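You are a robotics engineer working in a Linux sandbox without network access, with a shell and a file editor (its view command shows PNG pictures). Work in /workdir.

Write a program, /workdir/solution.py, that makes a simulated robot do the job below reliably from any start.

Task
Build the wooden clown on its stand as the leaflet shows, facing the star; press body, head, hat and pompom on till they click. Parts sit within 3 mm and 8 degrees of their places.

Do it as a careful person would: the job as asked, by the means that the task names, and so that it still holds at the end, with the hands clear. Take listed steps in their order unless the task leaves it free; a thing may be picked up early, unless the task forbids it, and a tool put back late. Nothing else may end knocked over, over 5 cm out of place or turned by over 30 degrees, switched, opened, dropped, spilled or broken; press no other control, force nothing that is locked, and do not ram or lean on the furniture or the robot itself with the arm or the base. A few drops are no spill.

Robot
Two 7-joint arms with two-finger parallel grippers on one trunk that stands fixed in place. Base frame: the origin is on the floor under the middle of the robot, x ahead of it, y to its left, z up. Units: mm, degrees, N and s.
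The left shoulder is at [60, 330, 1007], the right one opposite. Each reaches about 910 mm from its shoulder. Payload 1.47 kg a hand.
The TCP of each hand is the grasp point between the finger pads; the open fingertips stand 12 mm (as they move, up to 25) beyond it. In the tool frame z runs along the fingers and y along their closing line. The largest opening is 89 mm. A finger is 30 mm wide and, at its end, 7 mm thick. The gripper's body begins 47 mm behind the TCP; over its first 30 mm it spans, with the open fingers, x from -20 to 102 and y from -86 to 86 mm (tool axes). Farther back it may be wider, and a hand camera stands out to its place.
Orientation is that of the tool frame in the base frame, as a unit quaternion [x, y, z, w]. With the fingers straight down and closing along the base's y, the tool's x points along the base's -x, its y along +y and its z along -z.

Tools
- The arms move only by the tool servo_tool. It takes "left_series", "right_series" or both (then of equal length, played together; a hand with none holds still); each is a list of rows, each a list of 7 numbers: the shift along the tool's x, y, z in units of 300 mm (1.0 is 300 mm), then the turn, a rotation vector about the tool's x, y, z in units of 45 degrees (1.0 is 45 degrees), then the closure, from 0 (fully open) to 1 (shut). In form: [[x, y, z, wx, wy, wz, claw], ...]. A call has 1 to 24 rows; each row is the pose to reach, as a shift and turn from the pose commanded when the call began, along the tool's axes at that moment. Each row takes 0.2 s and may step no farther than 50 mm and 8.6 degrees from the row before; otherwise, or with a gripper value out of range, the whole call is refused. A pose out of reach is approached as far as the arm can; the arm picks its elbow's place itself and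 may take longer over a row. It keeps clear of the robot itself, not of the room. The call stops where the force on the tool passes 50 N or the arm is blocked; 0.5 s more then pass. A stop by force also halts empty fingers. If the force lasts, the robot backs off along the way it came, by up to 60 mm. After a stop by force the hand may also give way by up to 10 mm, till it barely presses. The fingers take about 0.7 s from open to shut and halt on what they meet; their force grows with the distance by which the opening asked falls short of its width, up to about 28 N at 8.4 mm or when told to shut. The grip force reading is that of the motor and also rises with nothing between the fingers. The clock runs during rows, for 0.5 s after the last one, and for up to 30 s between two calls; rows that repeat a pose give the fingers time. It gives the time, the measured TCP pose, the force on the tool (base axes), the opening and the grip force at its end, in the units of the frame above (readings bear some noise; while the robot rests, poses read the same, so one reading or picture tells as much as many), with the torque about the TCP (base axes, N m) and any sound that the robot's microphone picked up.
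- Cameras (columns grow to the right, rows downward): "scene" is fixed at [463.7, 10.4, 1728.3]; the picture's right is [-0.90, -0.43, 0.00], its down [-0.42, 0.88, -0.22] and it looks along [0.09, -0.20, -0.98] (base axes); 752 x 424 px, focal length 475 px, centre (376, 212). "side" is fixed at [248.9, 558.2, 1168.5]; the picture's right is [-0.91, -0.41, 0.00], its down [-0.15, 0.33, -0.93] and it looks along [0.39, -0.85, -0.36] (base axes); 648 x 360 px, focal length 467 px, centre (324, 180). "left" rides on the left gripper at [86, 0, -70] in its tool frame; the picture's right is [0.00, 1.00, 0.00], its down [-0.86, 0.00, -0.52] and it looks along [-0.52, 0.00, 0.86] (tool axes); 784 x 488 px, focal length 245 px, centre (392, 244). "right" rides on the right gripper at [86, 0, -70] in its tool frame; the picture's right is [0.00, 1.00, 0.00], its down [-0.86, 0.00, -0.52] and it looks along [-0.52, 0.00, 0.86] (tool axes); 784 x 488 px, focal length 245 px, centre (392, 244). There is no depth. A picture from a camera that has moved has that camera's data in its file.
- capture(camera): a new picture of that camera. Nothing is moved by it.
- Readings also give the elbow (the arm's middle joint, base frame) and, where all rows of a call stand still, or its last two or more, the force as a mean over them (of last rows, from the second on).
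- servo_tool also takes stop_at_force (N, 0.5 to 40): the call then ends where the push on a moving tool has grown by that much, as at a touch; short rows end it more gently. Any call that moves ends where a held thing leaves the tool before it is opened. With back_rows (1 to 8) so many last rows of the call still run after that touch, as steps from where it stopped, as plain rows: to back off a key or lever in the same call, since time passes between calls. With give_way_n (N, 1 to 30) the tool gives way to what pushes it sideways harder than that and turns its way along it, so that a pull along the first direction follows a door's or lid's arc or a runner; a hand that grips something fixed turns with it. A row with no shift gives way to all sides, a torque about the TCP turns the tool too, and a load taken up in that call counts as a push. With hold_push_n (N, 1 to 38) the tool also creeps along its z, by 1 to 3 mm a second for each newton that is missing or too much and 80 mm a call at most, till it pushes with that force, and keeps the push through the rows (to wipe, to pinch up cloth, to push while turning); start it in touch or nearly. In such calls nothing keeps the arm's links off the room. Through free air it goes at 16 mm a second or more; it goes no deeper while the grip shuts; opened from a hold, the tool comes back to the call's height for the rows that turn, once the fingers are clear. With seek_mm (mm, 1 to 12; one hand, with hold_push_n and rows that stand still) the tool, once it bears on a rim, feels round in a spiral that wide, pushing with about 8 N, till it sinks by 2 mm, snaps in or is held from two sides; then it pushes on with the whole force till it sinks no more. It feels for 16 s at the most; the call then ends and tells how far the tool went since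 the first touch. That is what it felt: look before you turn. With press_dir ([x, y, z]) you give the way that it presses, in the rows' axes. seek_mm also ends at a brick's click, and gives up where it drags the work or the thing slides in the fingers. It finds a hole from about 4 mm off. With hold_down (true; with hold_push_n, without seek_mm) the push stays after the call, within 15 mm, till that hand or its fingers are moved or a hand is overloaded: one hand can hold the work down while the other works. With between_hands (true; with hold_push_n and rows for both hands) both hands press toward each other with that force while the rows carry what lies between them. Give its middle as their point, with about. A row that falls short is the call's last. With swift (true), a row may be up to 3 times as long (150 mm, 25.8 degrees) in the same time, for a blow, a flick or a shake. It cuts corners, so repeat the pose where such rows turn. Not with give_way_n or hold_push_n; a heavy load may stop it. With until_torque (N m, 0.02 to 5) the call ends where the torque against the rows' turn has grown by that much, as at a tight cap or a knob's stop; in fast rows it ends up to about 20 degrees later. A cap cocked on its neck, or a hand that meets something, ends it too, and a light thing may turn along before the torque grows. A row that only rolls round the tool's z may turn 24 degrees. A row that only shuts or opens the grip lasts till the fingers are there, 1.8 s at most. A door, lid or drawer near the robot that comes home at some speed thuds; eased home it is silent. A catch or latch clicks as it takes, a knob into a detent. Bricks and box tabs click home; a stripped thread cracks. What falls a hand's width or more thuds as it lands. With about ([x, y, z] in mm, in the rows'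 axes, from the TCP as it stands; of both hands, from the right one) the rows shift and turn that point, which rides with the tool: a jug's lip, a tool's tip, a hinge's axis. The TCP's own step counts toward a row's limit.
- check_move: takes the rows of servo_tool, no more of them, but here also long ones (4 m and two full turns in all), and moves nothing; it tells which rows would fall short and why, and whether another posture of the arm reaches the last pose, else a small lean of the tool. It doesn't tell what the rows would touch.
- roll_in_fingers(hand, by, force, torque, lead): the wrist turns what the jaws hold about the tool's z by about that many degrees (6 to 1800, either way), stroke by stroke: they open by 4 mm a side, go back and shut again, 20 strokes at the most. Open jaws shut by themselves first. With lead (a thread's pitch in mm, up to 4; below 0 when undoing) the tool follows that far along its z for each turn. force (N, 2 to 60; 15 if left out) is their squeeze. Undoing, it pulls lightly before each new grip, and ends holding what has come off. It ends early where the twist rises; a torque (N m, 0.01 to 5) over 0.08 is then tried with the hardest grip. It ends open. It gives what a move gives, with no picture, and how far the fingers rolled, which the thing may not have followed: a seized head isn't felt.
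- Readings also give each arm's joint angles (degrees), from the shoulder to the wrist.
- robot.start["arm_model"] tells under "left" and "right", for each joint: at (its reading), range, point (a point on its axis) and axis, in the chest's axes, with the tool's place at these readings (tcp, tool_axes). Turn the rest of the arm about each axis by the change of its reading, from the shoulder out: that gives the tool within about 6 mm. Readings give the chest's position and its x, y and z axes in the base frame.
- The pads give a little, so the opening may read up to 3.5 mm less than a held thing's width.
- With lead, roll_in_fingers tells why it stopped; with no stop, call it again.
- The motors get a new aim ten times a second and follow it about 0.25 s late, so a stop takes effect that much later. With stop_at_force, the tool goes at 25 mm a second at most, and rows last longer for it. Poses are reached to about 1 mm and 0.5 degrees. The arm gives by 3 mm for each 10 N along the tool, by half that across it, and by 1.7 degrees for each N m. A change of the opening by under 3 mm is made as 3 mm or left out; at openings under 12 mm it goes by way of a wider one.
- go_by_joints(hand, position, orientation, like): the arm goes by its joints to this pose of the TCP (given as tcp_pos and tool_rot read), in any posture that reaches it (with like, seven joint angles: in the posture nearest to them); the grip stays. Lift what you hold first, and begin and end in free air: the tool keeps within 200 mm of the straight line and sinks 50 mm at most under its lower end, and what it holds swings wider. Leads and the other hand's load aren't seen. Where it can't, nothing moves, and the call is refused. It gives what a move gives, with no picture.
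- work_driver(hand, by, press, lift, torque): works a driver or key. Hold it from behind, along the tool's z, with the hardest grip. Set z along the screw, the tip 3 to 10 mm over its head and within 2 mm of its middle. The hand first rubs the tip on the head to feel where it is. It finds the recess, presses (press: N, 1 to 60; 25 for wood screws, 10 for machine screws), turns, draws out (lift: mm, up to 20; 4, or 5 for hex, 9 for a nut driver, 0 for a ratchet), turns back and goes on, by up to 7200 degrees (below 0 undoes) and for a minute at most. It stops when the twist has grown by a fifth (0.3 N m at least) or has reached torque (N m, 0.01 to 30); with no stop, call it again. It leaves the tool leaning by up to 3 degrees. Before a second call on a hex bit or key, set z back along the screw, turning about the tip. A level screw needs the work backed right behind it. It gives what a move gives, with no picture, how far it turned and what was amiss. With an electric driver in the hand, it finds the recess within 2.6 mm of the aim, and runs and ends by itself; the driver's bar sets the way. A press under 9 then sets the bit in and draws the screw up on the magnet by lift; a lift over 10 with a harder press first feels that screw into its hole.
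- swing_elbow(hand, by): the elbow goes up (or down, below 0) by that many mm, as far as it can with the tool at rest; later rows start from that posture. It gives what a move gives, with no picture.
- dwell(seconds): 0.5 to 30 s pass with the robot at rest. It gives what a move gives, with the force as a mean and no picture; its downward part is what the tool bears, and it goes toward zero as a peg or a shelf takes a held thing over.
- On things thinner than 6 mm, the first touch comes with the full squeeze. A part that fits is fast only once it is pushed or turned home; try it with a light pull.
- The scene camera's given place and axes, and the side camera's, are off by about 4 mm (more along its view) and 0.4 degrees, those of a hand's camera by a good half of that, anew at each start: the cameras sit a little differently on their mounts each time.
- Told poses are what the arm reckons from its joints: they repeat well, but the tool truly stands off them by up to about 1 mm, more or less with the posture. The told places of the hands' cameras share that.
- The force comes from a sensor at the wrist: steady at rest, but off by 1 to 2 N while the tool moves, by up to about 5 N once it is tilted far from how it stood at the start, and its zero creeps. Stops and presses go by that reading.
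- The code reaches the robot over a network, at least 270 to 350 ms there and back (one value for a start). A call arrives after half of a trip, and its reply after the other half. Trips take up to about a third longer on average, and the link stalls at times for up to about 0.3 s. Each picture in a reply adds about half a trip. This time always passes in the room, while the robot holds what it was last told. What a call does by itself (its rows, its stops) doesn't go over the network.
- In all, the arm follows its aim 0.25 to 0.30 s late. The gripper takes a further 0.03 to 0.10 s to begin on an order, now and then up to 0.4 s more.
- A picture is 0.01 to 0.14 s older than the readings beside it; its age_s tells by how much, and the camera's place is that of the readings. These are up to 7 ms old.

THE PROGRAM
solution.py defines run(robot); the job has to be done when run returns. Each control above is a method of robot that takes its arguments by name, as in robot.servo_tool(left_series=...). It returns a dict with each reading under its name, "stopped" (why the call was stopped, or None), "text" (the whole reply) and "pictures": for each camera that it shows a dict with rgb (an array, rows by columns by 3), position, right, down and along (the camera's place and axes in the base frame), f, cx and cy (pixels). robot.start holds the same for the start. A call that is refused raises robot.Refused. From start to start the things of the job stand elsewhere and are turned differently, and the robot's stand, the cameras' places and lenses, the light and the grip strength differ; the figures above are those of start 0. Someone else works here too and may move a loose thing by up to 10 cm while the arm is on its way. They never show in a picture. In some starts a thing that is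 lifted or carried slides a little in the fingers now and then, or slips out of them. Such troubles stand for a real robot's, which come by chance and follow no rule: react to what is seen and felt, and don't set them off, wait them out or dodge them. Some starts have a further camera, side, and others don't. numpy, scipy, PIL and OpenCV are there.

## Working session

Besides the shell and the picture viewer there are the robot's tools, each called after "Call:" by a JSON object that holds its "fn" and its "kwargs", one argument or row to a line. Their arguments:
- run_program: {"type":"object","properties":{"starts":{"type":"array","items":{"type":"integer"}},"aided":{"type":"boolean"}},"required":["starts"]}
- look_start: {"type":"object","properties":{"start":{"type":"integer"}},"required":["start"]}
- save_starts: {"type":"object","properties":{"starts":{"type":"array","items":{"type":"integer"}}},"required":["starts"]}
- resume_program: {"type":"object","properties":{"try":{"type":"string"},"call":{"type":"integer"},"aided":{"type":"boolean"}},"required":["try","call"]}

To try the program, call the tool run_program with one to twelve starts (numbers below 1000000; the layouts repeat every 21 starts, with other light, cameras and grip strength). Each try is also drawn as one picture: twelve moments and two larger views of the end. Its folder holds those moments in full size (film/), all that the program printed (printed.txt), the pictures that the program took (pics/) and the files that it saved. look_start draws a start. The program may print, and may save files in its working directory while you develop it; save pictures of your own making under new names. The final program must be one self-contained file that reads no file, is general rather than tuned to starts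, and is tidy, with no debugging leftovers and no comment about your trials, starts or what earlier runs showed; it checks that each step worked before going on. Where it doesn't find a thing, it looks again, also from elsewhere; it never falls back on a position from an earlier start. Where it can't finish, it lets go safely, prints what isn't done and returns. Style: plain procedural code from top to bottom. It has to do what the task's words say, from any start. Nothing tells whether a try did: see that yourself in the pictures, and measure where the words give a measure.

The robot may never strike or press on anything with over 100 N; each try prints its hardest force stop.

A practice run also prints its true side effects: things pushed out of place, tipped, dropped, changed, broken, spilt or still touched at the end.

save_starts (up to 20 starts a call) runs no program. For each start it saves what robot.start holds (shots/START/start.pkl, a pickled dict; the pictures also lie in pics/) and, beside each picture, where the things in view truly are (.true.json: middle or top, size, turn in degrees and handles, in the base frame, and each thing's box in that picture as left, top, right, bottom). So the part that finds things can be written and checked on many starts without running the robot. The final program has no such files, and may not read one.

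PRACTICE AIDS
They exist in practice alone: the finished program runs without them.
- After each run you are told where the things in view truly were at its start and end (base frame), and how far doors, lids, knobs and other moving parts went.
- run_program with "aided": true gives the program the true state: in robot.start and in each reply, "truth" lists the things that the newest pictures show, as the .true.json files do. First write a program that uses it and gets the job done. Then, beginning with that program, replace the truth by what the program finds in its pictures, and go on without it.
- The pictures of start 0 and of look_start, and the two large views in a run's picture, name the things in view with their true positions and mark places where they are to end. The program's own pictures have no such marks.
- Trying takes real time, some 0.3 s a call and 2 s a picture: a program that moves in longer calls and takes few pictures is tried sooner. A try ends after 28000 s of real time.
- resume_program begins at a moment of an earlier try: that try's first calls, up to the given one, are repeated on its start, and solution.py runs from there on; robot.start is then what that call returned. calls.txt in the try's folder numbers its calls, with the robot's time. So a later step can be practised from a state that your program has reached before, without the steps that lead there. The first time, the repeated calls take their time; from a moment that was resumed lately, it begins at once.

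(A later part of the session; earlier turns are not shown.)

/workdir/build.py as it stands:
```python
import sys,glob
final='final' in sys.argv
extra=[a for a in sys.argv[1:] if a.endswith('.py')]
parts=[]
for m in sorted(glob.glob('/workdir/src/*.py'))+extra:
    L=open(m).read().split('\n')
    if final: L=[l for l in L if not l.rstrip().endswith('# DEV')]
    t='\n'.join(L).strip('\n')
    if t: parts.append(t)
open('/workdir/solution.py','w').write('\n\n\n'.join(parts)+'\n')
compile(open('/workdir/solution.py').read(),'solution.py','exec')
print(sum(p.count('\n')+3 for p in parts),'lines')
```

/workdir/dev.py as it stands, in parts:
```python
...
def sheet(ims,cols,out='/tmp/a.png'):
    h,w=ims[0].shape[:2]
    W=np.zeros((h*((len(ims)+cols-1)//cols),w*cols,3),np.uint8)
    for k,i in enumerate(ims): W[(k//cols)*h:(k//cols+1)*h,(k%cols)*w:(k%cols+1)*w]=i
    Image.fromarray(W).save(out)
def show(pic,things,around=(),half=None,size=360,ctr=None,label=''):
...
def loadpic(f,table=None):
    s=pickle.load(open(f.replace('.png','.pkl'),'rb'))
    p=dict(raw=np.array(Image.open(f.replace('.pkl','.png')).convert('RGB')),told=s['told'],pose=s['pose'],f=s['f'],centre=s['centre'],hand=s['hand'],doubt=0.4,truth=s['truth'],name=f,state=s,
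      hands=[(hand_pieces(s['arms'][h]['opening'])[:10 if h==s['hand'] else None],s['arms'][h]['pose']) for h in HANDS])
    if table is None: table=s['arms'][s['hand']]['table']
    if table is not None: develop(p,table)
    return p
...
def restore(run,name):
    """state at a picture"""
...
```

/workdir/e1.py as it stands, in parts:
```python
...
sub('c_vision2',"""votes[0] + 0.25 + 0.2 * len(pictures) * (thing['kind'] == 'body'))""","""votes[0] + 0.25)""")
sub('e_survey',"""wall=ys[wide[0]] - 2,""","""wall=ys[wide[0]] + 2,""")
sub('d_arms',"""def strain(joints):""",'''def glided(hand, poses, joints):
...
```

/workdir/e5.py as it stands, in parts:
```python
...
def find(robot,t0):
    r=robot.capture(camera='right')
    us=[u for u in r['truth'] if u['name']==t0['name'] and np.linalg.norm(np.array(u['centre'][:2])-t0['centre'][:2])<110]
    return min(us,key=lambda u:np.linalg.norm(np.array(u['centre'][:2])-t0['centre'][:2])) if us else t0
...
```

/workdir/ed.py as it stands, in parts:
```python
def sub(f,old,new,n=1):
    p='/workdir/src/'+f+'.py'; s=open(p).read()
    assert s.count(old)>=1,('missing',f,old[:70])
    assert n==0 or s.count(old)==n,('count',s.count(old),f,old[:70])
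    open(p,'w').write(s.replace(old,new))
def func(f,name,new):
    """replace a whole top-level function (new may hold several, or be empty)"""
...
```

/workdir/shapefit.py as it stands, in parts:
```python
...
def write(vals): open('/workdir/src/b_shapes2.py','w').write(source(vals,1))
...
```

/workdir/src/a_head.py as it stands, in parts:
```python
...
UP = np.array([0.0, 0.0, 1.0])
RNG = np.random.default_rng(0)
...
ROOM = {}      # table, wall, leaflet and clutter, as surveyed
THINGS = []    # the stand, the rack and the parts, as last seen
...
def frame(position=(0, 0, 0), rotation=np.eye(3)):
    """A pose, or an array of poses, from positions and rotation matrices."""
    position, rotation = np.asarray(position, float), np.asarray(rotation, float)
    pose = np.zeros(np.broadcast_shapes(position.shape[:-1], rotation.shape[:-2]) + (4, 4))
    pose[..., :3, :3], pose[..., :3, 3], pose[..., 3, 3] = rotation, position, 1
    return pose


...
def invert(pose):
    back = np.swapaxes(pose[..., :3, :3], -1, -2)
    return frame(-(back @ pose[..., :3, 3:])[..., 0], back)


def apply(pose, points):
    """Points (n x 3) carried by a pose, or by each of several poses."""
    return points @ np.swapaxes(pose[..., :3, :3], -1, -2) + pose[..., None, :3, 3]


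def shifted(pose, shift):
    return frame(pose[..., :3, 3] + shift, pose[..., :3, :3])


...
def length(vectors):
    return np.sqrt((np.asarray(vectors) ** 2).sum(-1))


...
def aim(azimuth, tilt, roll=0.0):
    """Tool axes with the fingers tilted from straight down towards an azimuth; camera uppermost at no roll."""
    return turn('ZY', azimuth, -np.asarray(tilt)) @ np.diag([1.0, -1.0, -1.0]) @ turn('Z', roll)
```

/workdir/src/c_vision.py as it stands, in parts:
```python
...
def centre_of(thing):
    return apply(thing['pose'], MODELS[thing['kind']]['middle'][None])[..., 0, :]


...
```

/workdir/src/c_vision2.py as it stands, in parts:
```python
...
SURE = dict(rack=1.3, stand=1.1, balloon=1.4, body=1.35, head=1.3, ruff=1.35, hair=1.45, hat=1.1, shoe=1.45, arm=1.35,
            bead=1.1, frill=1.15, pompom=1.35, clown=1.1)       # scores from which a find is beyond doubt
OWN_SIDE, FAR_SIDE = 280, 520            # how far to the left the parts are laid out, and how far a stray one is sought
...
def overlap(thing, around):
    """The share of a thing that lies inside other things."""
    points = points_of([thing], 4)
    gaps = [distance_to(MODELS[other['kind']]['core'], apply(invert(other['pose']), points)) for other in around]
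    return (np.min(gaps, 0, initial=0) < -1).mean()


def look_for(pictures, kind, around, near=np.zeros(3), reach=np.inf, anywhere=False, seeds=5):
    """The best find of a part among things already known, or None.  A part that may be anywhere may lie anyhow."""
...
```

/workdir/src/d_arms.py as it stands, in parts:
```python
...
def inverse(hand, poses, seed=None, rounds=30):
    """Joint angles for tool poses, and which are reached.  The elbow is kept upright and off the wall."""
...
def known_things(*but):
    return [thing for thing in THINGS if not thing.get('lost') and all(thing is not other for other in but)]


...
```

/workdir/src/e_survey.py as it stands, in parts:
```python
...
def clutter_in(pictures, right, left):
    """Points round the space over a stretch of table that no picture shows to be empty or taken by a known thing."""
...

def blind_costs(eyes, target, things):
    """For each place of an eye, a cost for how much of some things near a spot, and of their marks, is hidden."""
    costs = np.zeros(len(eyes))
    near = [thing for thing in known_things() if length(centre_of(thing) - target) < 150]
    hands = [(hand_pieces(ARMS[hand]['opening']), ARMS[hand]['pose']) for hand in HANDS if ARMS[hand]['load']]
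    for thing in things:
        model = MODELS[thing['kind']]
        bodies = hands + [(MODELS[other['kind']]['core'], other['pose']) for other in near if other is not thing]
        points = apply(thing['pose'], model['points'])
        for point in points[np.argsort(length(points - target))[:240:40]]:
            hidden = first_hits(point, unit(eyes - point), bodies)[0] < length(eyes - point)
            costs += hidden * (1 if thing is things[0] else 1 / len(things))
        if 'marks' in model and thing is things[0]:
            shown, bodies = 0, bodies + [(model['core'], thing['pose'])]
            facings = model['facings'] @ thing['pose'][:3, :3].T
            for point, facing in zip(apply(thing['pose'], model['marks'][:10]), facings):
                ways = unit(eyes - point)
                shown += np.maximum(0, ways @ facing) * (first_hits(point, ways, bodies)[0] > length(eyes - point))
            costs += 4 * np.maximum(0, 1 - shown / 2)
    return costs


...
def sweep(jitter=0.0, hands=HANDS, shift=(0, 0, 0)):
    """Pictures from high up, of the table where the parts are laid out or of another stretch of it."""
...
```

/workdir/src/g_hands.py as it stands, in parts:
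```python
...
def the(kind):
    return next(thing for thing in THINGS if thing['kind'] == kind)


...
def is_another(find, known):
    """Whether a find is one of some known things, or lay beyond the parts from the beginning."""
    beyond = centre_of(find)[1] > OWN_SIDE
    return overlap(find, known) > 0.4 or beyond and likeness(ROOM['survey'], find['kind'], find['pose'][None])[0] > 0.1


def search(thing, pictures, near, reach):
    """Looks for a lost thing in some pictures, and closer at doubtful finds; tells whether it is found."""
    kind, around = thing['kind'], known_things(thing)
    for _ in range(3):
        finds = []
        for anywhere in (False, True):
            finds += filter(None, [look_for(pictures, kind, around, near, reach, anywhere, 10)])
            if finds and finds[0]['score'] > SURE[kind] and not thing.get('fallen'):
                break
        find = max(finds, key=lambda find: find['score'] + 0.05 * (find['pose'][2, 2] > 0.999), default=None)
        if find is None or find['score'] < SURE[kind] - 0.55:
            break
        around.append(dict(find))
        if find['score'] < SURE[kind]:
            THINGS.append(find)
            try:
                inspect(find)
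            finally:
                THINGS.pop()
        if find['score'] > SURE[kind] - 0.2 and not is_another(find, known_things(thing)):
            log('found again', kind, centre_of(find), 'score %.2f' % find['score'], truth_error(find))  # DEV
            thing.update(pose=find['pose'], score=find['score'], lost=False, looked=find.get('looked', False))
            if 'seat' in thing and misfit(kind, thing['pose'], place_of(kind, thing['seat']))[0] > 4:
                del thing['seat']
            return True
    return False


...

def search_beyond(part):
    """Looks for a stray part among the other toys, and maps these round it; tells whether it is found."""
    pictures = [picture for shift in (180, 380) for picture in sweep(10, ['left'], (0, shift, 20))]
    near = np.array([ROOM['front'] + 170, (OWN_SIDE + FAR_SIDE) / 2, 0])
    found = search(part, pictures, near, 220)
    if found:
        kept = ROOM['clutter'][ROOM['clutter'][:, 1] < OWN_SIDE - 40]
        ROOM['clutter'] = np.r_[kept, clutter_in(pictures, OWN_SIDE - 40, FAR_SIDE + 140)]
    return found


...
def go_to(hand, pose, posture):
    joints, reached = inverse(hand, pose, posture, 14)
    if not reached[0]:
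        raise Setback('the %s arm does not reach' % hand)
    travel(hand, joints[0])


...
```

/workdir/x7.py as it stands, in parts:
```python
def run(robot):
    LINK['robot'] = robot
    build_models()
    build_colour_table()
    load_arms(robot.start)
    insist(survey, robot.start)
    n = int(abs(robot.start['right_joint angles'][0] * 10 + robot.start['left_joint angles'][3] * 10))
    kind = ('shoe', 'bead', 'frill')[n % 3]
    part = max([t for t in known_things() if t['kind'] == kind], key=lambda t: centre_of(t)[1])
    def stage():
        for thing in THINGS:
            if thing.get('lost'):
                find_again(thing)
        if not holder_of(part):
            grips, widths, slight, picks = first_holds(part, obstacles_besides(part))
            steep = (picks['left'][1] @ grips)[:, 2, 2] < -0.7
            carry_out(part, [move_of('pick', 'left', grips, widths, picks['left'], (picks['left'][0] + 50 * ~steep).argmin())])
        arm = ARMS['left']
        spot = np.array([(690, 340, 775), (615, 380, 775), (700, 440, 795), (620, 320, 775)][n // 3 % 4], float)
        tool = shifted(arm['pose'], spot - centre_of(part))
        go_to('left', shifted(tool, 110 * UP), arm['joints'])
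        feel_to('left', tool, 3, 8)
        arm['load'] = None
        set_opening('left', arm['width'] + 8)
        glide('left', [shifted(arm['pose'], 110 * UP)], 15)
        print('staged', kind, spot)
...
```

```bash
cd /workdir && grep -h "inspected frill\|found again frill" runs/04*/log.txt runs/053_start18*/log.txt | cut -c1-130; cat > t2.py <<'EOF'
from dev import *
import io
run='053_start194'
L=open(f'runs/{run}/log.txt').read().split('\n')
i=next(i for i,l in enumerate(L) if 'now recover' in l)
names=[l.split()[2] for l in L[i:] if '] picture' in l]
print(names)
ps=[loadpic(f'runs/{run}/{n}.png') for n in names[:3]]
restore(run,names[2]); part=next(t for t in THINGS if t.get('lost'))
DEV['out']=io.StringIO()
for seed in range(4):
  f=look_for(ps,'frill',known_things(),centre_of(part),190,True,10)
  print(centre_of(f),f['score'],f['support'],f['shown'],overlap(f,known_things()))
sheet([show(p,[f,the('ruff')],half=45) for p in ps],3)
EOF
./py t2.py
```

```text
[856|157] inspected frill score 1.55 
[330|61] found again frill [674.4 -43.9 757.8] score 1.52 
[351|64] inspected frill score 1.33 
[428|66] found again frill [618.6 369.  744. ] score 1.37 <err [-0.3  1.1 -0. ] tilt 0/0 yaw 0>
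[445|68] inspected frill score 1.37 <err [0. 1. 0.] tilt 0/0 yaw 0>
[275|45] inspected frill score -0.20 <err [-154.5    9.1    9.1] tilt 97/0 yaw 0>
[438|62] found again frill [618.2 315.8 744. ] score 1.42 <err [ 0.2  0.8 -0. ] tilt 0/0 yaw 0>
[456|64] inspected frill score 0.95 <err [-0.3  1.1 -0. ] tilt 0/0 yaw 0>
['p015', 'p016', 'p017', 'p018', 'p019', 'p020', 'p021', 'p022', 'p023', 'p024', 'p025', 'p026', 'p027', 'p028', 'p029', 'p030', 'p031', 'p032', 'p033', 'p034', 'p035', 'p036', 'p037', 'p038', 'p039', 'p040', 'p041', 'p042', 'p043', 'p044', 'p045', 'p046']
[ 604.74 -122.21  752.37] 0.9369653722163654 0.7497210911342076 65 0.18181818181818182
[ 603.64 -124.65  745.5 ] 1.1465716088170235 0.7868154425370065 52 0.17391304347826086
[ 607.27 -121.8   759.29] 1.2235319655688355 0.824393413105949 56 0.01680672268907563
[573.26 184.05 753.79] 1.0495020274117512 0.6704611097063337 23 0.0975609756097561
```

View /tmp/a.png

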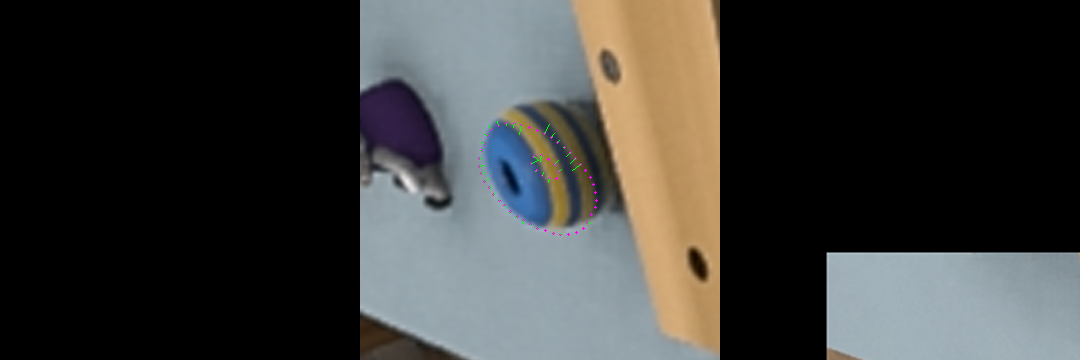

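```bash
cd /workdir && cat > e.py <<'EOF'
from ed import *
sub('g_hands', """        if find['score'] < SURE[kind]:
            THINGS.append(find)
""", """        doubtful, find['fallen'] = find['score'] < SURE[kind], thing.get('fallen')
        if doubtful or find['fallen']:
            THINGS.append(find)
""")
sub('g_hands', """        if find['score'] > SURE[kind] - 0.2 and not is_another(find, known_things(thing)):
""", """        if find['score'] > SURE[kind] - (0.2 if doubtful else 0.3) and not is_another(find, known_things(thing)):
""")
func('g_hands', 'search_beyond', '''
def search_beyond(part):
    """Looks for a stray part among the other toys, and maps these without it; tells whether it is found."""
    pictures = [picture for shift in (180, 380) for picture in sweep(10, ['left'], (0, shift, 20))]
    map_beyond(pictures)
    found = search(part, pictures, np.array([ROOM['front'] + 170, (OWN_SIDE + FAR_SIDE) / 2, 0]), 220)
    map_beyond(pictures)
    return found
''')
sub('e_survey', '''def blind_costs(''', '''def map_beyond(pictures):
    """Maps the clutter to the left of the parts anew."""
    kept = ROOM['clutter'][ROOM['clutter'][:, 1] < OWN_SIDE - 40]
    ROOM['clutter'] = np.r_[kept, clutter_in(pictures, OWN_SIDE - 40, FAR_SIDE + 140)]


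def blind_costs(''')
EOF
./py e.py && sed -n '/^def is_another/,/^def search_stand/p' src/g_hands.py && cat > t2.py <<'EOF'
from dev import *
ims=[]
for run in ('053_start182','053_start184'):
    c=pickle.load(open(f'runs/{run}/clutter.pkl','rb'))
    im=np.full((400*2,480*2,3),255,np.uint8); cc=c[np.argsort(c[:,2])]
    for p in cc: 
        h=int(min(255,(p[2]-740)*2.2)); cv2.circle(im,(int((670-p[1])*2),int((880-p[0])*2)),4,(h,120,255-h),-1)
    ims.append(im)
L=open(f'runs/{run}/log.txt').read().split('\n')
i=next(i for i,l in enumerate(L) if 'found again' in l)
names=[l.split()[2] for l in L[:i] if '] picture' in l]
ims.append(cv2.resize(np.array(Image.open(f'runs/{run}/{names[-12]}.png').convert('RGB')),(960,800)))
ims.append(cv2.resize(np.array(Image.open(f'runs/{run}/{names[-6]}.png').convert('RGB')),(960,800)))
sheet([cv2.resize(i,(768,560)) for i in ims],2)
EOF
./py t2.py
```

```text
def is_another(find, known):
    """Whether a find is one of some known things, or lay beyond the parts from the beginning."""
    beyond = centre_of(find)[1] > OWN_SIDE
    return overlap(find, known) > 0.4 or beyond and likeness(ROOM['survey'], find['kind'], find['pose'][None])[0] > 0.1


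def search(thing, pictures, near, reach):
    """Looks for a lost thing in some pictures, and closer at doubtful finds; tells whether it is found."""
    kind, around = thing['kind'], known_things(thing)
    for _ in range(3):
        finds = []
        for anywhere in (False, True):
            finds += filter(None, [look_for(pictures, kind, around, near, reach, anywhere, 10)])
            if finds and finds[0]['score'] > SURE[kind] and not thing.get('fallen'):
                break
        find = max(finds, key=lambda find: find['score'] + 0.05 * (find['pose'][2, 2] > 0.999), default=None)
        if find is None or find['score'] < SURE[kind] - 0.55:
            break
        around.append(dict(find))
        doubtful, find['fallen'] = find['score'] < SURE[kind], thing.get('fallen')
        if doubtful or find['fallen']:
            THINGS.append(find)
            try:
                inspect(find)
            finally:
                THINGS.pop()
        if find['score'] > SURE[kind] - (0.2 if doubtful else 0.3) and not is_another(find, known_things(thing)):
            log('found again', kind, centre_of(find), 'score %.2f' % find['score'], truth_error(find))  # DEV
            thing.update(pose=find['pose'], score=find['score'], lost=False, looked=find.get('looked', False))
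            if 'seat' in thing and misfit(kind, thing['pose'], place_of(kind, thing['seat']))[0] > 4:
                del thing['seat']
            return True
    return False


def search_stand(stand, pictures, near, reach):
```

View /tmp/a.png

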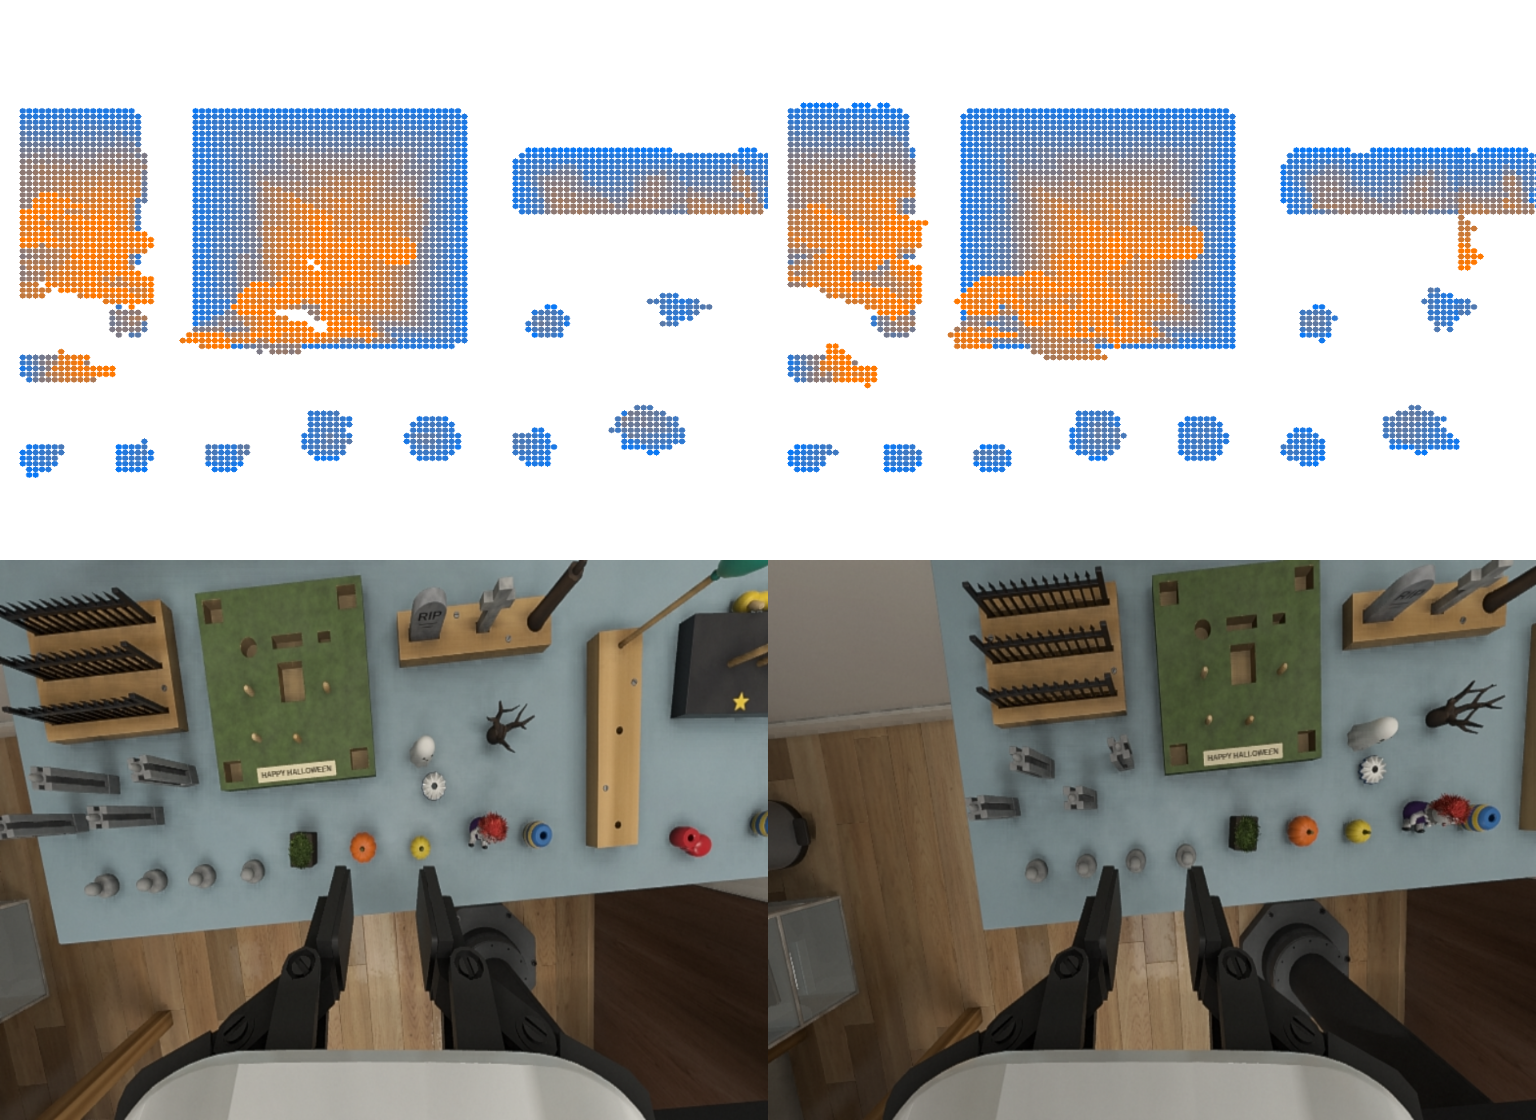

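```bash
cd /workdir && ./py - <<'EOF'
s=open('x7.py').read()
s=s.replace("kind = ('shoe', 'bead', 'frill')[n % 3]","""x = centre_of(the('stand'))
    stands = np.array([(669, -18), (683, -47), (697, -9)])
    i = length(stands - x[:2]).argmin()
    kind, spot = [('frill', (620, 320, 775)), ('shoe', (700, 368, 785)), ('bead', (690, 300, 775))][i] if length(stands[i] - x[:2]) < 4 else (('arm', 'pompom', 'hat')[n % 3], (615, 340, 775))""")
s=s.replace("        spot = np.array([(690, 340, 775), (615, 380, 775), (700, 440, 795), (620, 320, 775)][n // 3 % 4], float)\n","")
s=s.replace("""        tool = shifted(arm['pose'], spot - centre_of(part))
        go_to('left', shifted(tool, 110 * UP), arm['joints'])
""","""        for k in range(200):
            axes = aim(RNG.uniform(-30, 30), RNG.uniform(0, 25), RNG.uniform(-30, 30))
            tool = frame(np.array(spot) - axes @ apply(invert(arm['pose']), centre_of(part)[None])[0], axes)
            joints, reached = inverse('left', shifted(tool, 110 * UP))
            if reached[0]: break
        go_to('left', shifted(tool, 110 * UP), joints[0])
""")
open('x7.py','w').write(s)
EOF
./py build.py x7.py
```

```text
3196 lines
```

Call:
{"fn": "run_program", "kwargs": {
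  "starts": [203,194,184,190],
  "aided": true
}}

```text
start 203: the program ran to its end; ended at 599 s after 318 calls; force stops 0; side effects: none; picture: runs/054_start203/film.png
truly, at the start (base frame, mm): doll stand middle [683.0, -47.0, 777.0], turned -1.0 degrees; clown shoe middle [800.0, -13.0, 747.0], turned 53.0 degrees; ankle frill middle [566.0, 57.0, 744.0], turned 85.0 degrees; striped leg bead middle [542.0, 210.0, 752.0], turned -62.0 degrees; clown arm middle [582.0, 113.0, 757.0], turned 100.0 degrees; clown shoe middle [520.0, 74.0, 747.0], turned -171.0 degrees; ankle frill middle [562.0, -62.0, 744.0], turned -31.0 degrees; striped leg bead middle [569.0, 3.0, 752.0], turned 166.0 degrees; clown arm middle [663.0, 160.0, 752.0], turned -10.0 degrees; neck ruff middle [750.0, -272.0, 744.0], turned 125.0 degrees; yarn hair ring middle [733.0, -183.0, 744.0], turned 23.0 degrees; wooden balloon middle [725.0, 117.0, 801.0], turned -90.0 degrees; clown body middle [615.0, -153.0, 759.0], turned 114.0 degrees; clown head middle [812.0, 101.0, 756.0], turned 47.0 degrees; clown hat middle [692.0, -346.0, 756.0], turned 130.0 degrees; pompom middle [826.0, -118.0, 748.0], turned 77.0 degrees
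truly, at the end (base frame, mm): doll stand middle [683.0, -47.0, 777.0], turned -1.0 degrees; clown shoe middle [800.0, -13.0, 747.0], turned 53.0 degrees; ankle frill middle [566.0, 57.0, 744.0], turned 85.0 degrees; striped leg bead middle [542.0, 210.0, 752.0], turned -62.0 degrees; clown arm middle [582.0, 113.0, 757.0], turned 100.0 degrees; clown shoe middle [676.0, 45.0, 746.0], turned 77.0 degrees; ankle frill middle [562.0, -62.0, 744.0], turned -31.0 degrees; striped leg bead middle [569.0, 3.0, 752.0], turned 166.0 degrees; clown arm middle [663.0, 160.0, 752.0], turned -10.0 degrees; neck ruff middle [750.0, -272.0, 744.0], turned 125.0 degrees; yarn hair ring middle [733.0, -183.0, 744.0], turned 23.0 degrees; wooden balloon middle [725.0, 117.0, 801.0], turned -90.0 degrees; clown body middle [615.0, -153.0, 759.0], turned 114.0 degrees; clown head middle [812.0, 101.0, 756.0], turned 47.0 degrees; clown hat middle [692.0, -346.0, 756.0], turned 130.0 degrees; pompom middle [826.0, -118.0, 748.0], turned 77.0 degrees
staged shoe (700, 368, 785)
the shoe is nowhere to be seen
held by left

start 194: the program ran to its end; ended at 559 s after 301 calls; force stops 0; side effects: none; picture: runs/054_start194/film.png
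truly, at the start (base frame, mm): doll stand middle [669.0, -18.0, 777.0], turned -80.0 degrees; clown shoe middle [545.0, -324.0, 747.0], turned 89.0 degrees; ankle frill middle [781.0, -59.0, 744.0], turned -60.0 degrees; striped leg bead middle [673.0, 180.0, 752.0], turned -120.0 degrees; clown arm middle [569.0, 57.0, 750.0], turned 125.0 degrees; clown shoe middle [797.0, -199.0, 747.0], turned 175.0 degrees; ankle frill middle [743.0, -185.0, 744.0], turned 81.0 degrees; striped leg bead middle [576.0, 176.0, 752.0], turned 77.0 degrees; clown arm middle [774.0, 105.0, 745.0], turned 171.0 degrees; neck ruff middle [613.0, -143.0, 744.0], turned 21.0 degrees; yarn hair ring middle [566.0, -216.0, 744.0], turned -176.0 degrees; wooden balloon middle [725.0, 117.0, 801.0], turned -90.0 degrees; clown body middle [643.0, -296.0, 759.0], turned -94.0 degrees; clown head middle [750.0, -292.0, 756.0], turned -152.0 degrees; clown hat middle [765.0, -110.0, 756.0], turned -74.0 degrees; pompom middle [588.0, 53.0, 748.0], turned 108.0 degrees
truly, at the end (base frame, mm): 
staged frill (620, 320, 775)
the frill is nowhere to be seen
the right hand got no hold of the frill
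the right hand got no hold of the frill
the right hand got no hold of the frill
the right hand got no hold of the frill
the frill is not where it was
held by None

start 184: the program ran to its end; ended at 235 s after 108 calls; force stops 0; side effects: none; picture: runs/054_start184/film.png
truly, at the start (base frame, mm): doll stand middle [697.0, -9.0, 777.0], turned -94.0 degrees; clown shoe middle [540.0, 28.0, 747.0], turned -29.0 degrees; ankle frill middle [810.0, 207.0, 744.0], turned -77.0 degrees; striped leg bead middle [551.0, -54.0, 752.0], turned -32.0 degrees; clown arm middle [746.0, -33.0, 751.0], turned -92.0 degrees; clown shoe middle [734.0, -120.0, 747.0], turned -157.0 degrees; ankle frill middle [645.0, -347.0, 744.0], turned 74.0 degrees; striped leg bead middle [563.0, 206.0, 752.0], turned -29.0 degrees; clown arm middle [800.0, -183.0, 748.0], turned -21.0 degrees; neck ruff middle [767.0, -210.0, 744.0], turned 103.0 degrees; yarn hair ring middle [644.0, -246.0, 744.0], turned -81.0 degrees; wooden balloon middle [725.0, 117.0, 801.0], turned -90.0 degrees; clown body middle [758.0, -343.0, 759.0], turned -49.0 degrees; clown head middle [639.0, -107.0, 756.0], turned 50.0 degrees; clown hat middle [540.0, -123.0, 756.0], turned 13.0 degrees; pompom middle [574.0, -305.0, 748.0], turned 149.0 degrees
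truly, at the end (base frame, mm): doll stand middle [697.0, -9.0, 777.0], turned -94.0 degrees; clown shoe middle [540.0, 28.0, 747.0], turned -29.0 degrees; ankle frill middle [810.0, 207.0, 744.0], turned -77.0 degrees; striped leg bead middle [551.0, -54.0, 752.0], turned -32.0 degrees; clown arm middle [746.0, -33.0, 751.0], turned -92.0 degrees; clown shoe middle [734.0, -120.0, 747.0], turned -157.0 degrees; ankle frill middle [645.0, -347.0, 744.0], turned 74.0 degrees; striped leg bead middle [666.0, 282.0, 753.0], turned -60.0 degrees; clown arm middle [800.0, -183.0, 748.0], turned -21.0 degrees; neck ruff middle [767.0, -210.0, 744.0], turned 103.0 degrees; yarn hair ring middle [644.0, -246.0, 744.0], turned -81.0 degrees; wooden balloon middle [725.0, 117.0, 801.0], turned -90.0 degrees; clown body middle [758.0, -343.0, 759.0], turned -49.0 degrees; clown head middle [639.0, -107.0, 756.0], turned 50.0 degrees; clown hat middle [540.0, -123.0, 756.0], turned 13.0 degrees; pompom middle [574.0, -305.0, 748.0], turned 149.0 degrees
staged bead (690, 300, 775)
no hand gets at it
no hand gets at it
no hand gets at it
no hand gets at it
no hand gets at it
no hand gets at it
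no hand gets at it
no hand gets at it
no hand gets at it
no hand gets at it
no hand gets at it
no hand gets at it
no hand gets at it
held by None

start 190: the program ran to its end; ended at 202 s after 105 calls; force stops 0; side effects: none; picture: runs/054_start190/film.png
truly, at the start (base frame, mm): doll stand middle [677.0, -168.0, 777.0], turned -107.0 degrees; clown shoe middle [760.0, -48.0, 747.0], turned -97.0 degrees; ankle frill middle [784.0, -197.0, 744.0], turned 35.0 degrees; striped leg bead middle [535.0, -209.0, 752.0], turned 138.0 degrees; clown arm middle [537.0, -249.0, 752.0], turned -148.0 degrees; clown shoe middle [581.0, -70.0, 747.0], turned 67.0 degrees; ankle frill middle [698.0, -68.0, 744.0], turned 155.0 degrees; striped leg bead middle [561.0, 91.0, 752.0], turned -44.0 degrees; clown arm middle [676.0, -383.0, 750.0], turned -13.0 degrees; neck ruff middle [534.0, -343.0, 744.0], turned 154.0 degrees; yarn hair ring middle [777.0, -475.0, 744.0], turned -125.0 degrees; wooden balloon middle [725.0, 17.0, 801.0], turned -90.0 degrees; clown body middle [672.0, -472.0, 759.0], turned 106.0 degrees; clown head middle [775.0, -343.0, 756.0], turned -22.0 degrees; clown hat middle [605.0, -387.0, 756.0], turned 151.0 degrees; pompom middle [654.0, -292.0, 748.0], turned 61.0 degrees
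truly, at the end (base frame, mm): doll stand middle [677.0, -168.0, 777.0], turned -107.0 degrees; clown shoe middle [760.0, -48.0, 747.0], turned -97.0 degrees; ankle frill middle [784.0, -197.0, 744.0], turned 35.0 degrees; striped leg bead middle [535.0, -209.0, 752.0], turned 138.0 degrees; clown arm middle [537.0, -249.0, 752.0], turned -148.0 degrees; clown shoe middle [581.0, -70.0, 747.0], turned 67.0 degrees; ankle frill middle [698.0, -68.0, 744.0], turned 155.0 degrees; striped leg bead middle [561.0, 91.0, 752.0], turned -44.0 degrees; clown arm middle [676.0, -383.0, 750.0], turned -13.0 degrees; neck ruff middle [534.0, -343.0, 744.0], turned 154.0 degrees; yarn hair ring middle [777.0, -475.0, 744.0], turned -125.0 degrees; wooden balloon middle [725.0, 17.0, 801.0], turned -90.0 degrees; clown body middle [672.0, -472.0, 759.0], turned 106.0 degrees; clown head middle [775.0, -343.0, 756.0], turned -22.0 degrees; clown hat middle [638.0, -55.0, 756.0], turned -164.0 degrees; pompom middle [654.0, -292.0, 748.0], turned 61.0 degrees
the left arm does not reach
the left arm does not reach
the left arm does not reach
held by right
```

```bash
cd /workdir && cp final_042.py solution.py; ./lg 054_start194 1 | sed -n '/now recover/,$p' | grep -v "route\|spin\|tufts\|still there? stand" | cut -c1-170 | head -40;  ./lg 054_start184 1 | sed -n '/now recover/,$p' | grep -v "route\|spin\|tufts\|still there? stand" | cut -c1-170 | head -8; cat > t2.py <<'EOF'
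from dev import *
run='054_start194'
L=open(f'runs/{run}/log.txt').read().split('\n')
i=next(i for i,l in enumerate(L) if 'found again' in l)
names=[l.split()[2] for l in L[:i] if '] picture' in l][-2:]+[l.split()[2] for l in L[i:] if '] picture' in l][:1]
ps=[loadpic(f'runs/{run}/{n}.png') for n in names]
restore(run,names[-1]); 
f=[t for t in THINGS if t['kind']=='frill' and t.get('fallen')][0]
sheet([show(p,[f],known_things(f),half=60) for p in ps],3)
EOF
./py t2.py
```

```text
[157|32] == now recover
[195|35] inspected frill score 0.62 
[264|42] SETBACK the frill is nowhere to be seen
[298|47] inspected frill score 1.03 
[298|47] found again frill [ 612.3 -131.6 752.9] score 1.03 
[298|47] == pick cost 2.563665499142936 [ 612.3 -131.6 752.9]
[298|47] == frill pick right tilt 2 width 25.8
[306|47] still there? frill support 0.58 of 14 moved [ 1.9 0.8 -0. ] [-0. 0. -0.2] 
[313|47] gripped frill opening 0.0 of 25.8
[316|47] SETBACK the right hand got no hold of the frill
[328|49] inspected frill score 1.01 
[328|50] == pick cost 3.0810989682418746 [ 615.2 -129.7 752. ]
[328|50] == frill pick right tilt 0 width 25.8
[336|50] still there? frill support 0.65 of 33 moved [1.9 1.3 0. ] [-0.3 0.2 -0.8] 
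[341|50] gripped frill opening 0.0 of 25.8
[344|50] SETBACK the right hand got no hold of the frill
[360|52] inspected frill score 1.02 
[360|52] == pick cost 3.606693711955037 [ 616.9 -127.8 751.2]
[360|52] == frill pick right tilt 3 width 25.8
[367|53] still there? frill support 0.70 of 33 moved [ 0.3 -0.7 0. ] [-0.1 0.1 0.2] 
[374|53] gripped frill opening 0.0 of 25.8
[377|53] SETBACK the right hand got no hold of the frill
[390|55] inspected frill score 1.06 
[390|55] == pick cost 3.9770117412760047 [ 617.8 -128.3 751. ]
[390|55] == frill pick right tilt 6 width 25.8
[398|55] still there? frill support 0.65 of 24 moved [-0.4 -0.3 0. ] [ 0.1 0. -1. ] 
[405|55] gripped frill opening 0.0 of 25.8
[408|55] SETBACK the right hand got no hold of the frill
[423|57] inspected frill score 1.02 
[423|57] == pick cost 3.4803793644041607 [ 616.5 -128.6 751.7]
[423|61] shove -80.0 75.0 right on top cost -16.4
[423|64] shove -50.0 75.0 right on top cost -13.2
[423|67] shove -20.0 75.0 right on top cost -9.3
[423|69] shove 10.0 75.0 right on top cost -4.8
[423|78] shove 40.0 75.0 right on top cost 10.7
[423|88] shove 70.0 75.0 right on top cost 29.0
[423|90] shove 100.0 75.0 left on top cost -1.8
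[423|93] shove 130.0 75.0 right on top cost -6.8
[423|96] shove 160.0 70.0 right on top cost -11.2
[423|98] shove -170.0 70.0 right on top cost -14.0
[162|32] == now recover
[201|39] inspected bead score 1.64 <err [ 0.6 -0.7 -0.1] tilt 0/0 yaw 0>
[201|39] found again bead [551.7 -54.6 751.9] score 1.64 <err [ 0.6 -0.7 -0.1] tilt 0/0 yaw 0>
[201|49] == pick cost inf <err [ 0.6 -0.7 -0.1] tilt 0/0 yaw 0> [551.7 -54.6 751.9]
[201|58] SETBACK no hand gets at it
[201|72] == pick cost inf <err [ 0.6 -0.7 -0.1] tilt 0/0 yaw 0> [551.7 -54.6 751.9]
[201|82] SETBACK no hand gets at it
[201|100] == pick cost inf <err [ 0.6 -0.7 -0.1] tilt 0/0 yaw 0> [551.7 -54.6 751.9]
```

View /tmp/a.png

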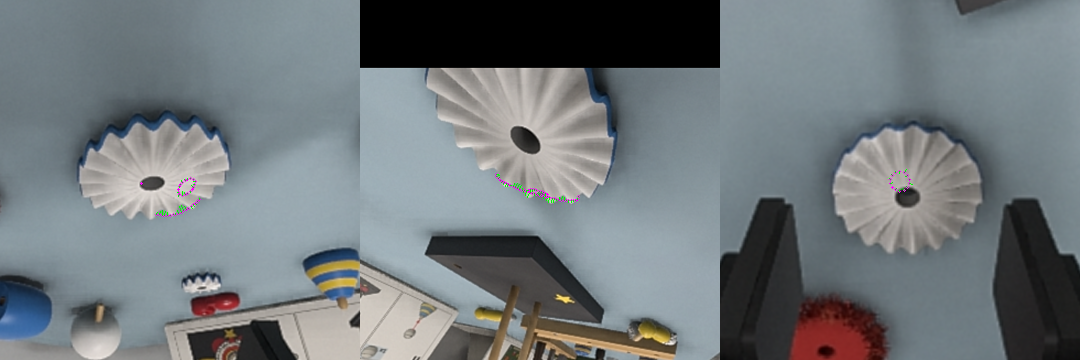

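```bash
cd /workdir && cmp solution.py final_042.py && echo same; ls; wc -l src/*.py; diff -r src src_041 | head -300
```

```text
same
__pycache__
ba_dev.py
bal.py
bench.py
build.py
calfit.py
crop.py
crops.py
dev.py
drops.py
e.py
e1.py
e2.py
e3.py
e4.py
e5.py
ed.py
feet.py
final_037.py
final_042.py
gaps.py
geo.py
groups.py
hard.py
kin.py
lean.py
lg
lib0.py
lib1.py
mk.sh
mkexp.py
mkroom.py
mont.py
pics
pom.py
pom2.py
pom3.py
py
raw.py
risk.py
rooms
runs
seats.py
shapefit.py
shapes.tpl
shapevals.pkl
shots
show_truth.py
solution.py
src
src_014
src_015
src_016
src_017
src_018
src_019
src_020
src_024
src_025_before
src_029
src_030
src_032
src_034
src_035
src_036
src_041
start0
t1.py
t2.py
t_sw.py
tp.py
unused.py
v.py
when.py
x1.py
x2.py
x3.py
x4.py
x5.tpl
x6.py
x7.py
x_collect.py
x_survey.py
   113 src/a_head.py
    28 src/a_log.py
    66 src/b_shapes.py
    44 src/b_shapes2.py
    92 src/b_shapes3.py
   298 src/c_vision.py
   291 src/c_vision2.py
   482 src/d_arms.py
   205 src/e_survey.py
   470 src/f_plan.py
   835 src/g_hands.py
   185 src/h_job.py
  3109 total
diff -r src/c_vision2.py src_041/c_vision2.py
7d6
< OWN_SIDE, FAR_SIDE = 280, 520            # how far to the left the parts are laid out, and how far a stray one is sought
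87,88c86,87
<     front, left = ROOM['front'] + (8 if anywhere else 20), FAR_SIDE if near[1] > OWN_SIDE else OWN_SIDE
<     spots = np.mgrid[front:880:4, ROOM['wall']:left:4, height:height + 1].reshape(3, -1).T
---
>     front = ROOM['front'] + (8 if anywhere else 20)
>     spots = np.mgrid[front:880:4, ROOM['wall']:280:4, height:height + 1].reshape(3, -1).T
diff -r src/e_survey.py src_041/e_survey.py
44,46c44,46
< def clutter_in(pictures, right, left):
<     """Points round the space over a stretch of table that no picture shows to be empty or taken by a known thing."""
<     cells = np.moveaxis(np.mgrid[ROOM['front'] + 15:850:4, right:left:4, 4:120:4], 0, -1) + ROOM['top'] * UP
---
> def measure_clutter(pictures):
>     """Fills with points the space over the table that no picture shows to be empty or taken by a known thing."""
>     cells = np.moveaxis(np.mgrid[ROOM['front'] + 15:850:4, ROOM['wall'] + 15:400:4, 4:120:4], 0, -1) + ROOM['top'] * UP
59,65c59
<     return cells[full & ~ndimage.binary_erosion(full, border_value=1)]
< 
< 
< def map_beyond(pictures):
<     """Maps the clutter to the left of the parts anew."""
<     kept = ROOM['clutter'][ROOM['clutter'][:, 1] < OWN_SIDE - 40]
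<     ROOM['clutter'] = np.r_[kept, clutter_in(pictures, OWN_SIDE - 40, FAR_SIDE + 140)]
---
>     ROOM['clutter'] = cells[full & ~ndimage.binary_erosion(full, border_value=1)]
147,148c141,142
< def sweep(jitter=0.0, hands=HANDS, shift=(0, 0, 0)):
<     """Pictures from high up, of the table where the parts are laid out or of another stretch of it."""
---
> def sweep(jitter=0.0):
>     """Pictures of the whole table from high up."""
150c144
<     for hand in hands:
---
>     for hand in HANDS:
154c148
<                 spot = np.maximum(position + RNG.uniform(-jitter, jitter, 3) + shift, (0, ROOM['wall'] + 175, 0))
---
>                 spot = np.maximum(position + RNG.uniform(-jitter, jitter, 3), (0, ROOM['wall'] + 175, 0))
201c195
<     ROOM.update(clutter=clutter_in(pictures, ROOM['wall'] + 15, OWN_SIDE + 120), survey=pictures)
---
>     measure_clutter(pictures)
diff -r src/g_hands.py src_041/g_hands.py
137,142d136
< def is_another(find, known):
<     """Whether a find is one of some known things, or lay beyond the parts from the beginning."""
<     beyond = centre_of(find)[1] > OWN_SIDE
<     return overlap(find, known) > 0.4 or beyond and likeness(ROOM['survey'], find['kind'], find['pose'][None])[0] > 0.1
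< 
< 
156,157c150
<         doubtful, find['fallen'] = find['score'] < SURE[kind], thing.get('fallen')
<         if doubtful or find['fallen']:
---
>         if find['score'] < SURE[kind]:
163c156
<         if find['score'] > SURE[kind] - (0.2 if doubtful else 0.3) and not is_another(find, known_things(thing)):
---
>         if find['score'] > SURE[kind] - 0.2:
185,193d177
< def search_beyond(part):
<     """Looks for a stray part among the other toys, and maps these without it; tells whether it is found."""
<     pictures = [picture for shift in (180, 380) for picture in sweep(10, ['left'], (0, shift, 20))]
<     map_beyond(pictures)
<     found = search(part, pictures, np.array([ROOM['front'] + 170, (OWN_SIDE + FAR_SIDE) / 2, 0]), 220)
<     map_beyond(pictures)
<     return found
< 
< 
207c191
<     """Looks for a lost thing from above: near where it was, then among all the parts, and at last beyond them."""
---
>     """Looks for a lost thing from above: first near where it was, then all over the table."""
223,224d206
<     if thing.get('searches') and thing.get('fallen') and search_beyond(thing):
<         return
diff -r src/h_job.py src_041/h_job.py
19,23d18
< def is_gone(part):
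<     """Whether the last look at a placed part showed its peg to be plainly bare."""
<     return part['fault'] == 'is off its peg' and part['support'] < 0.25
< 
< 
141c136
<             return not any(map(is_gone, placed_things()))
---
>             return True
```

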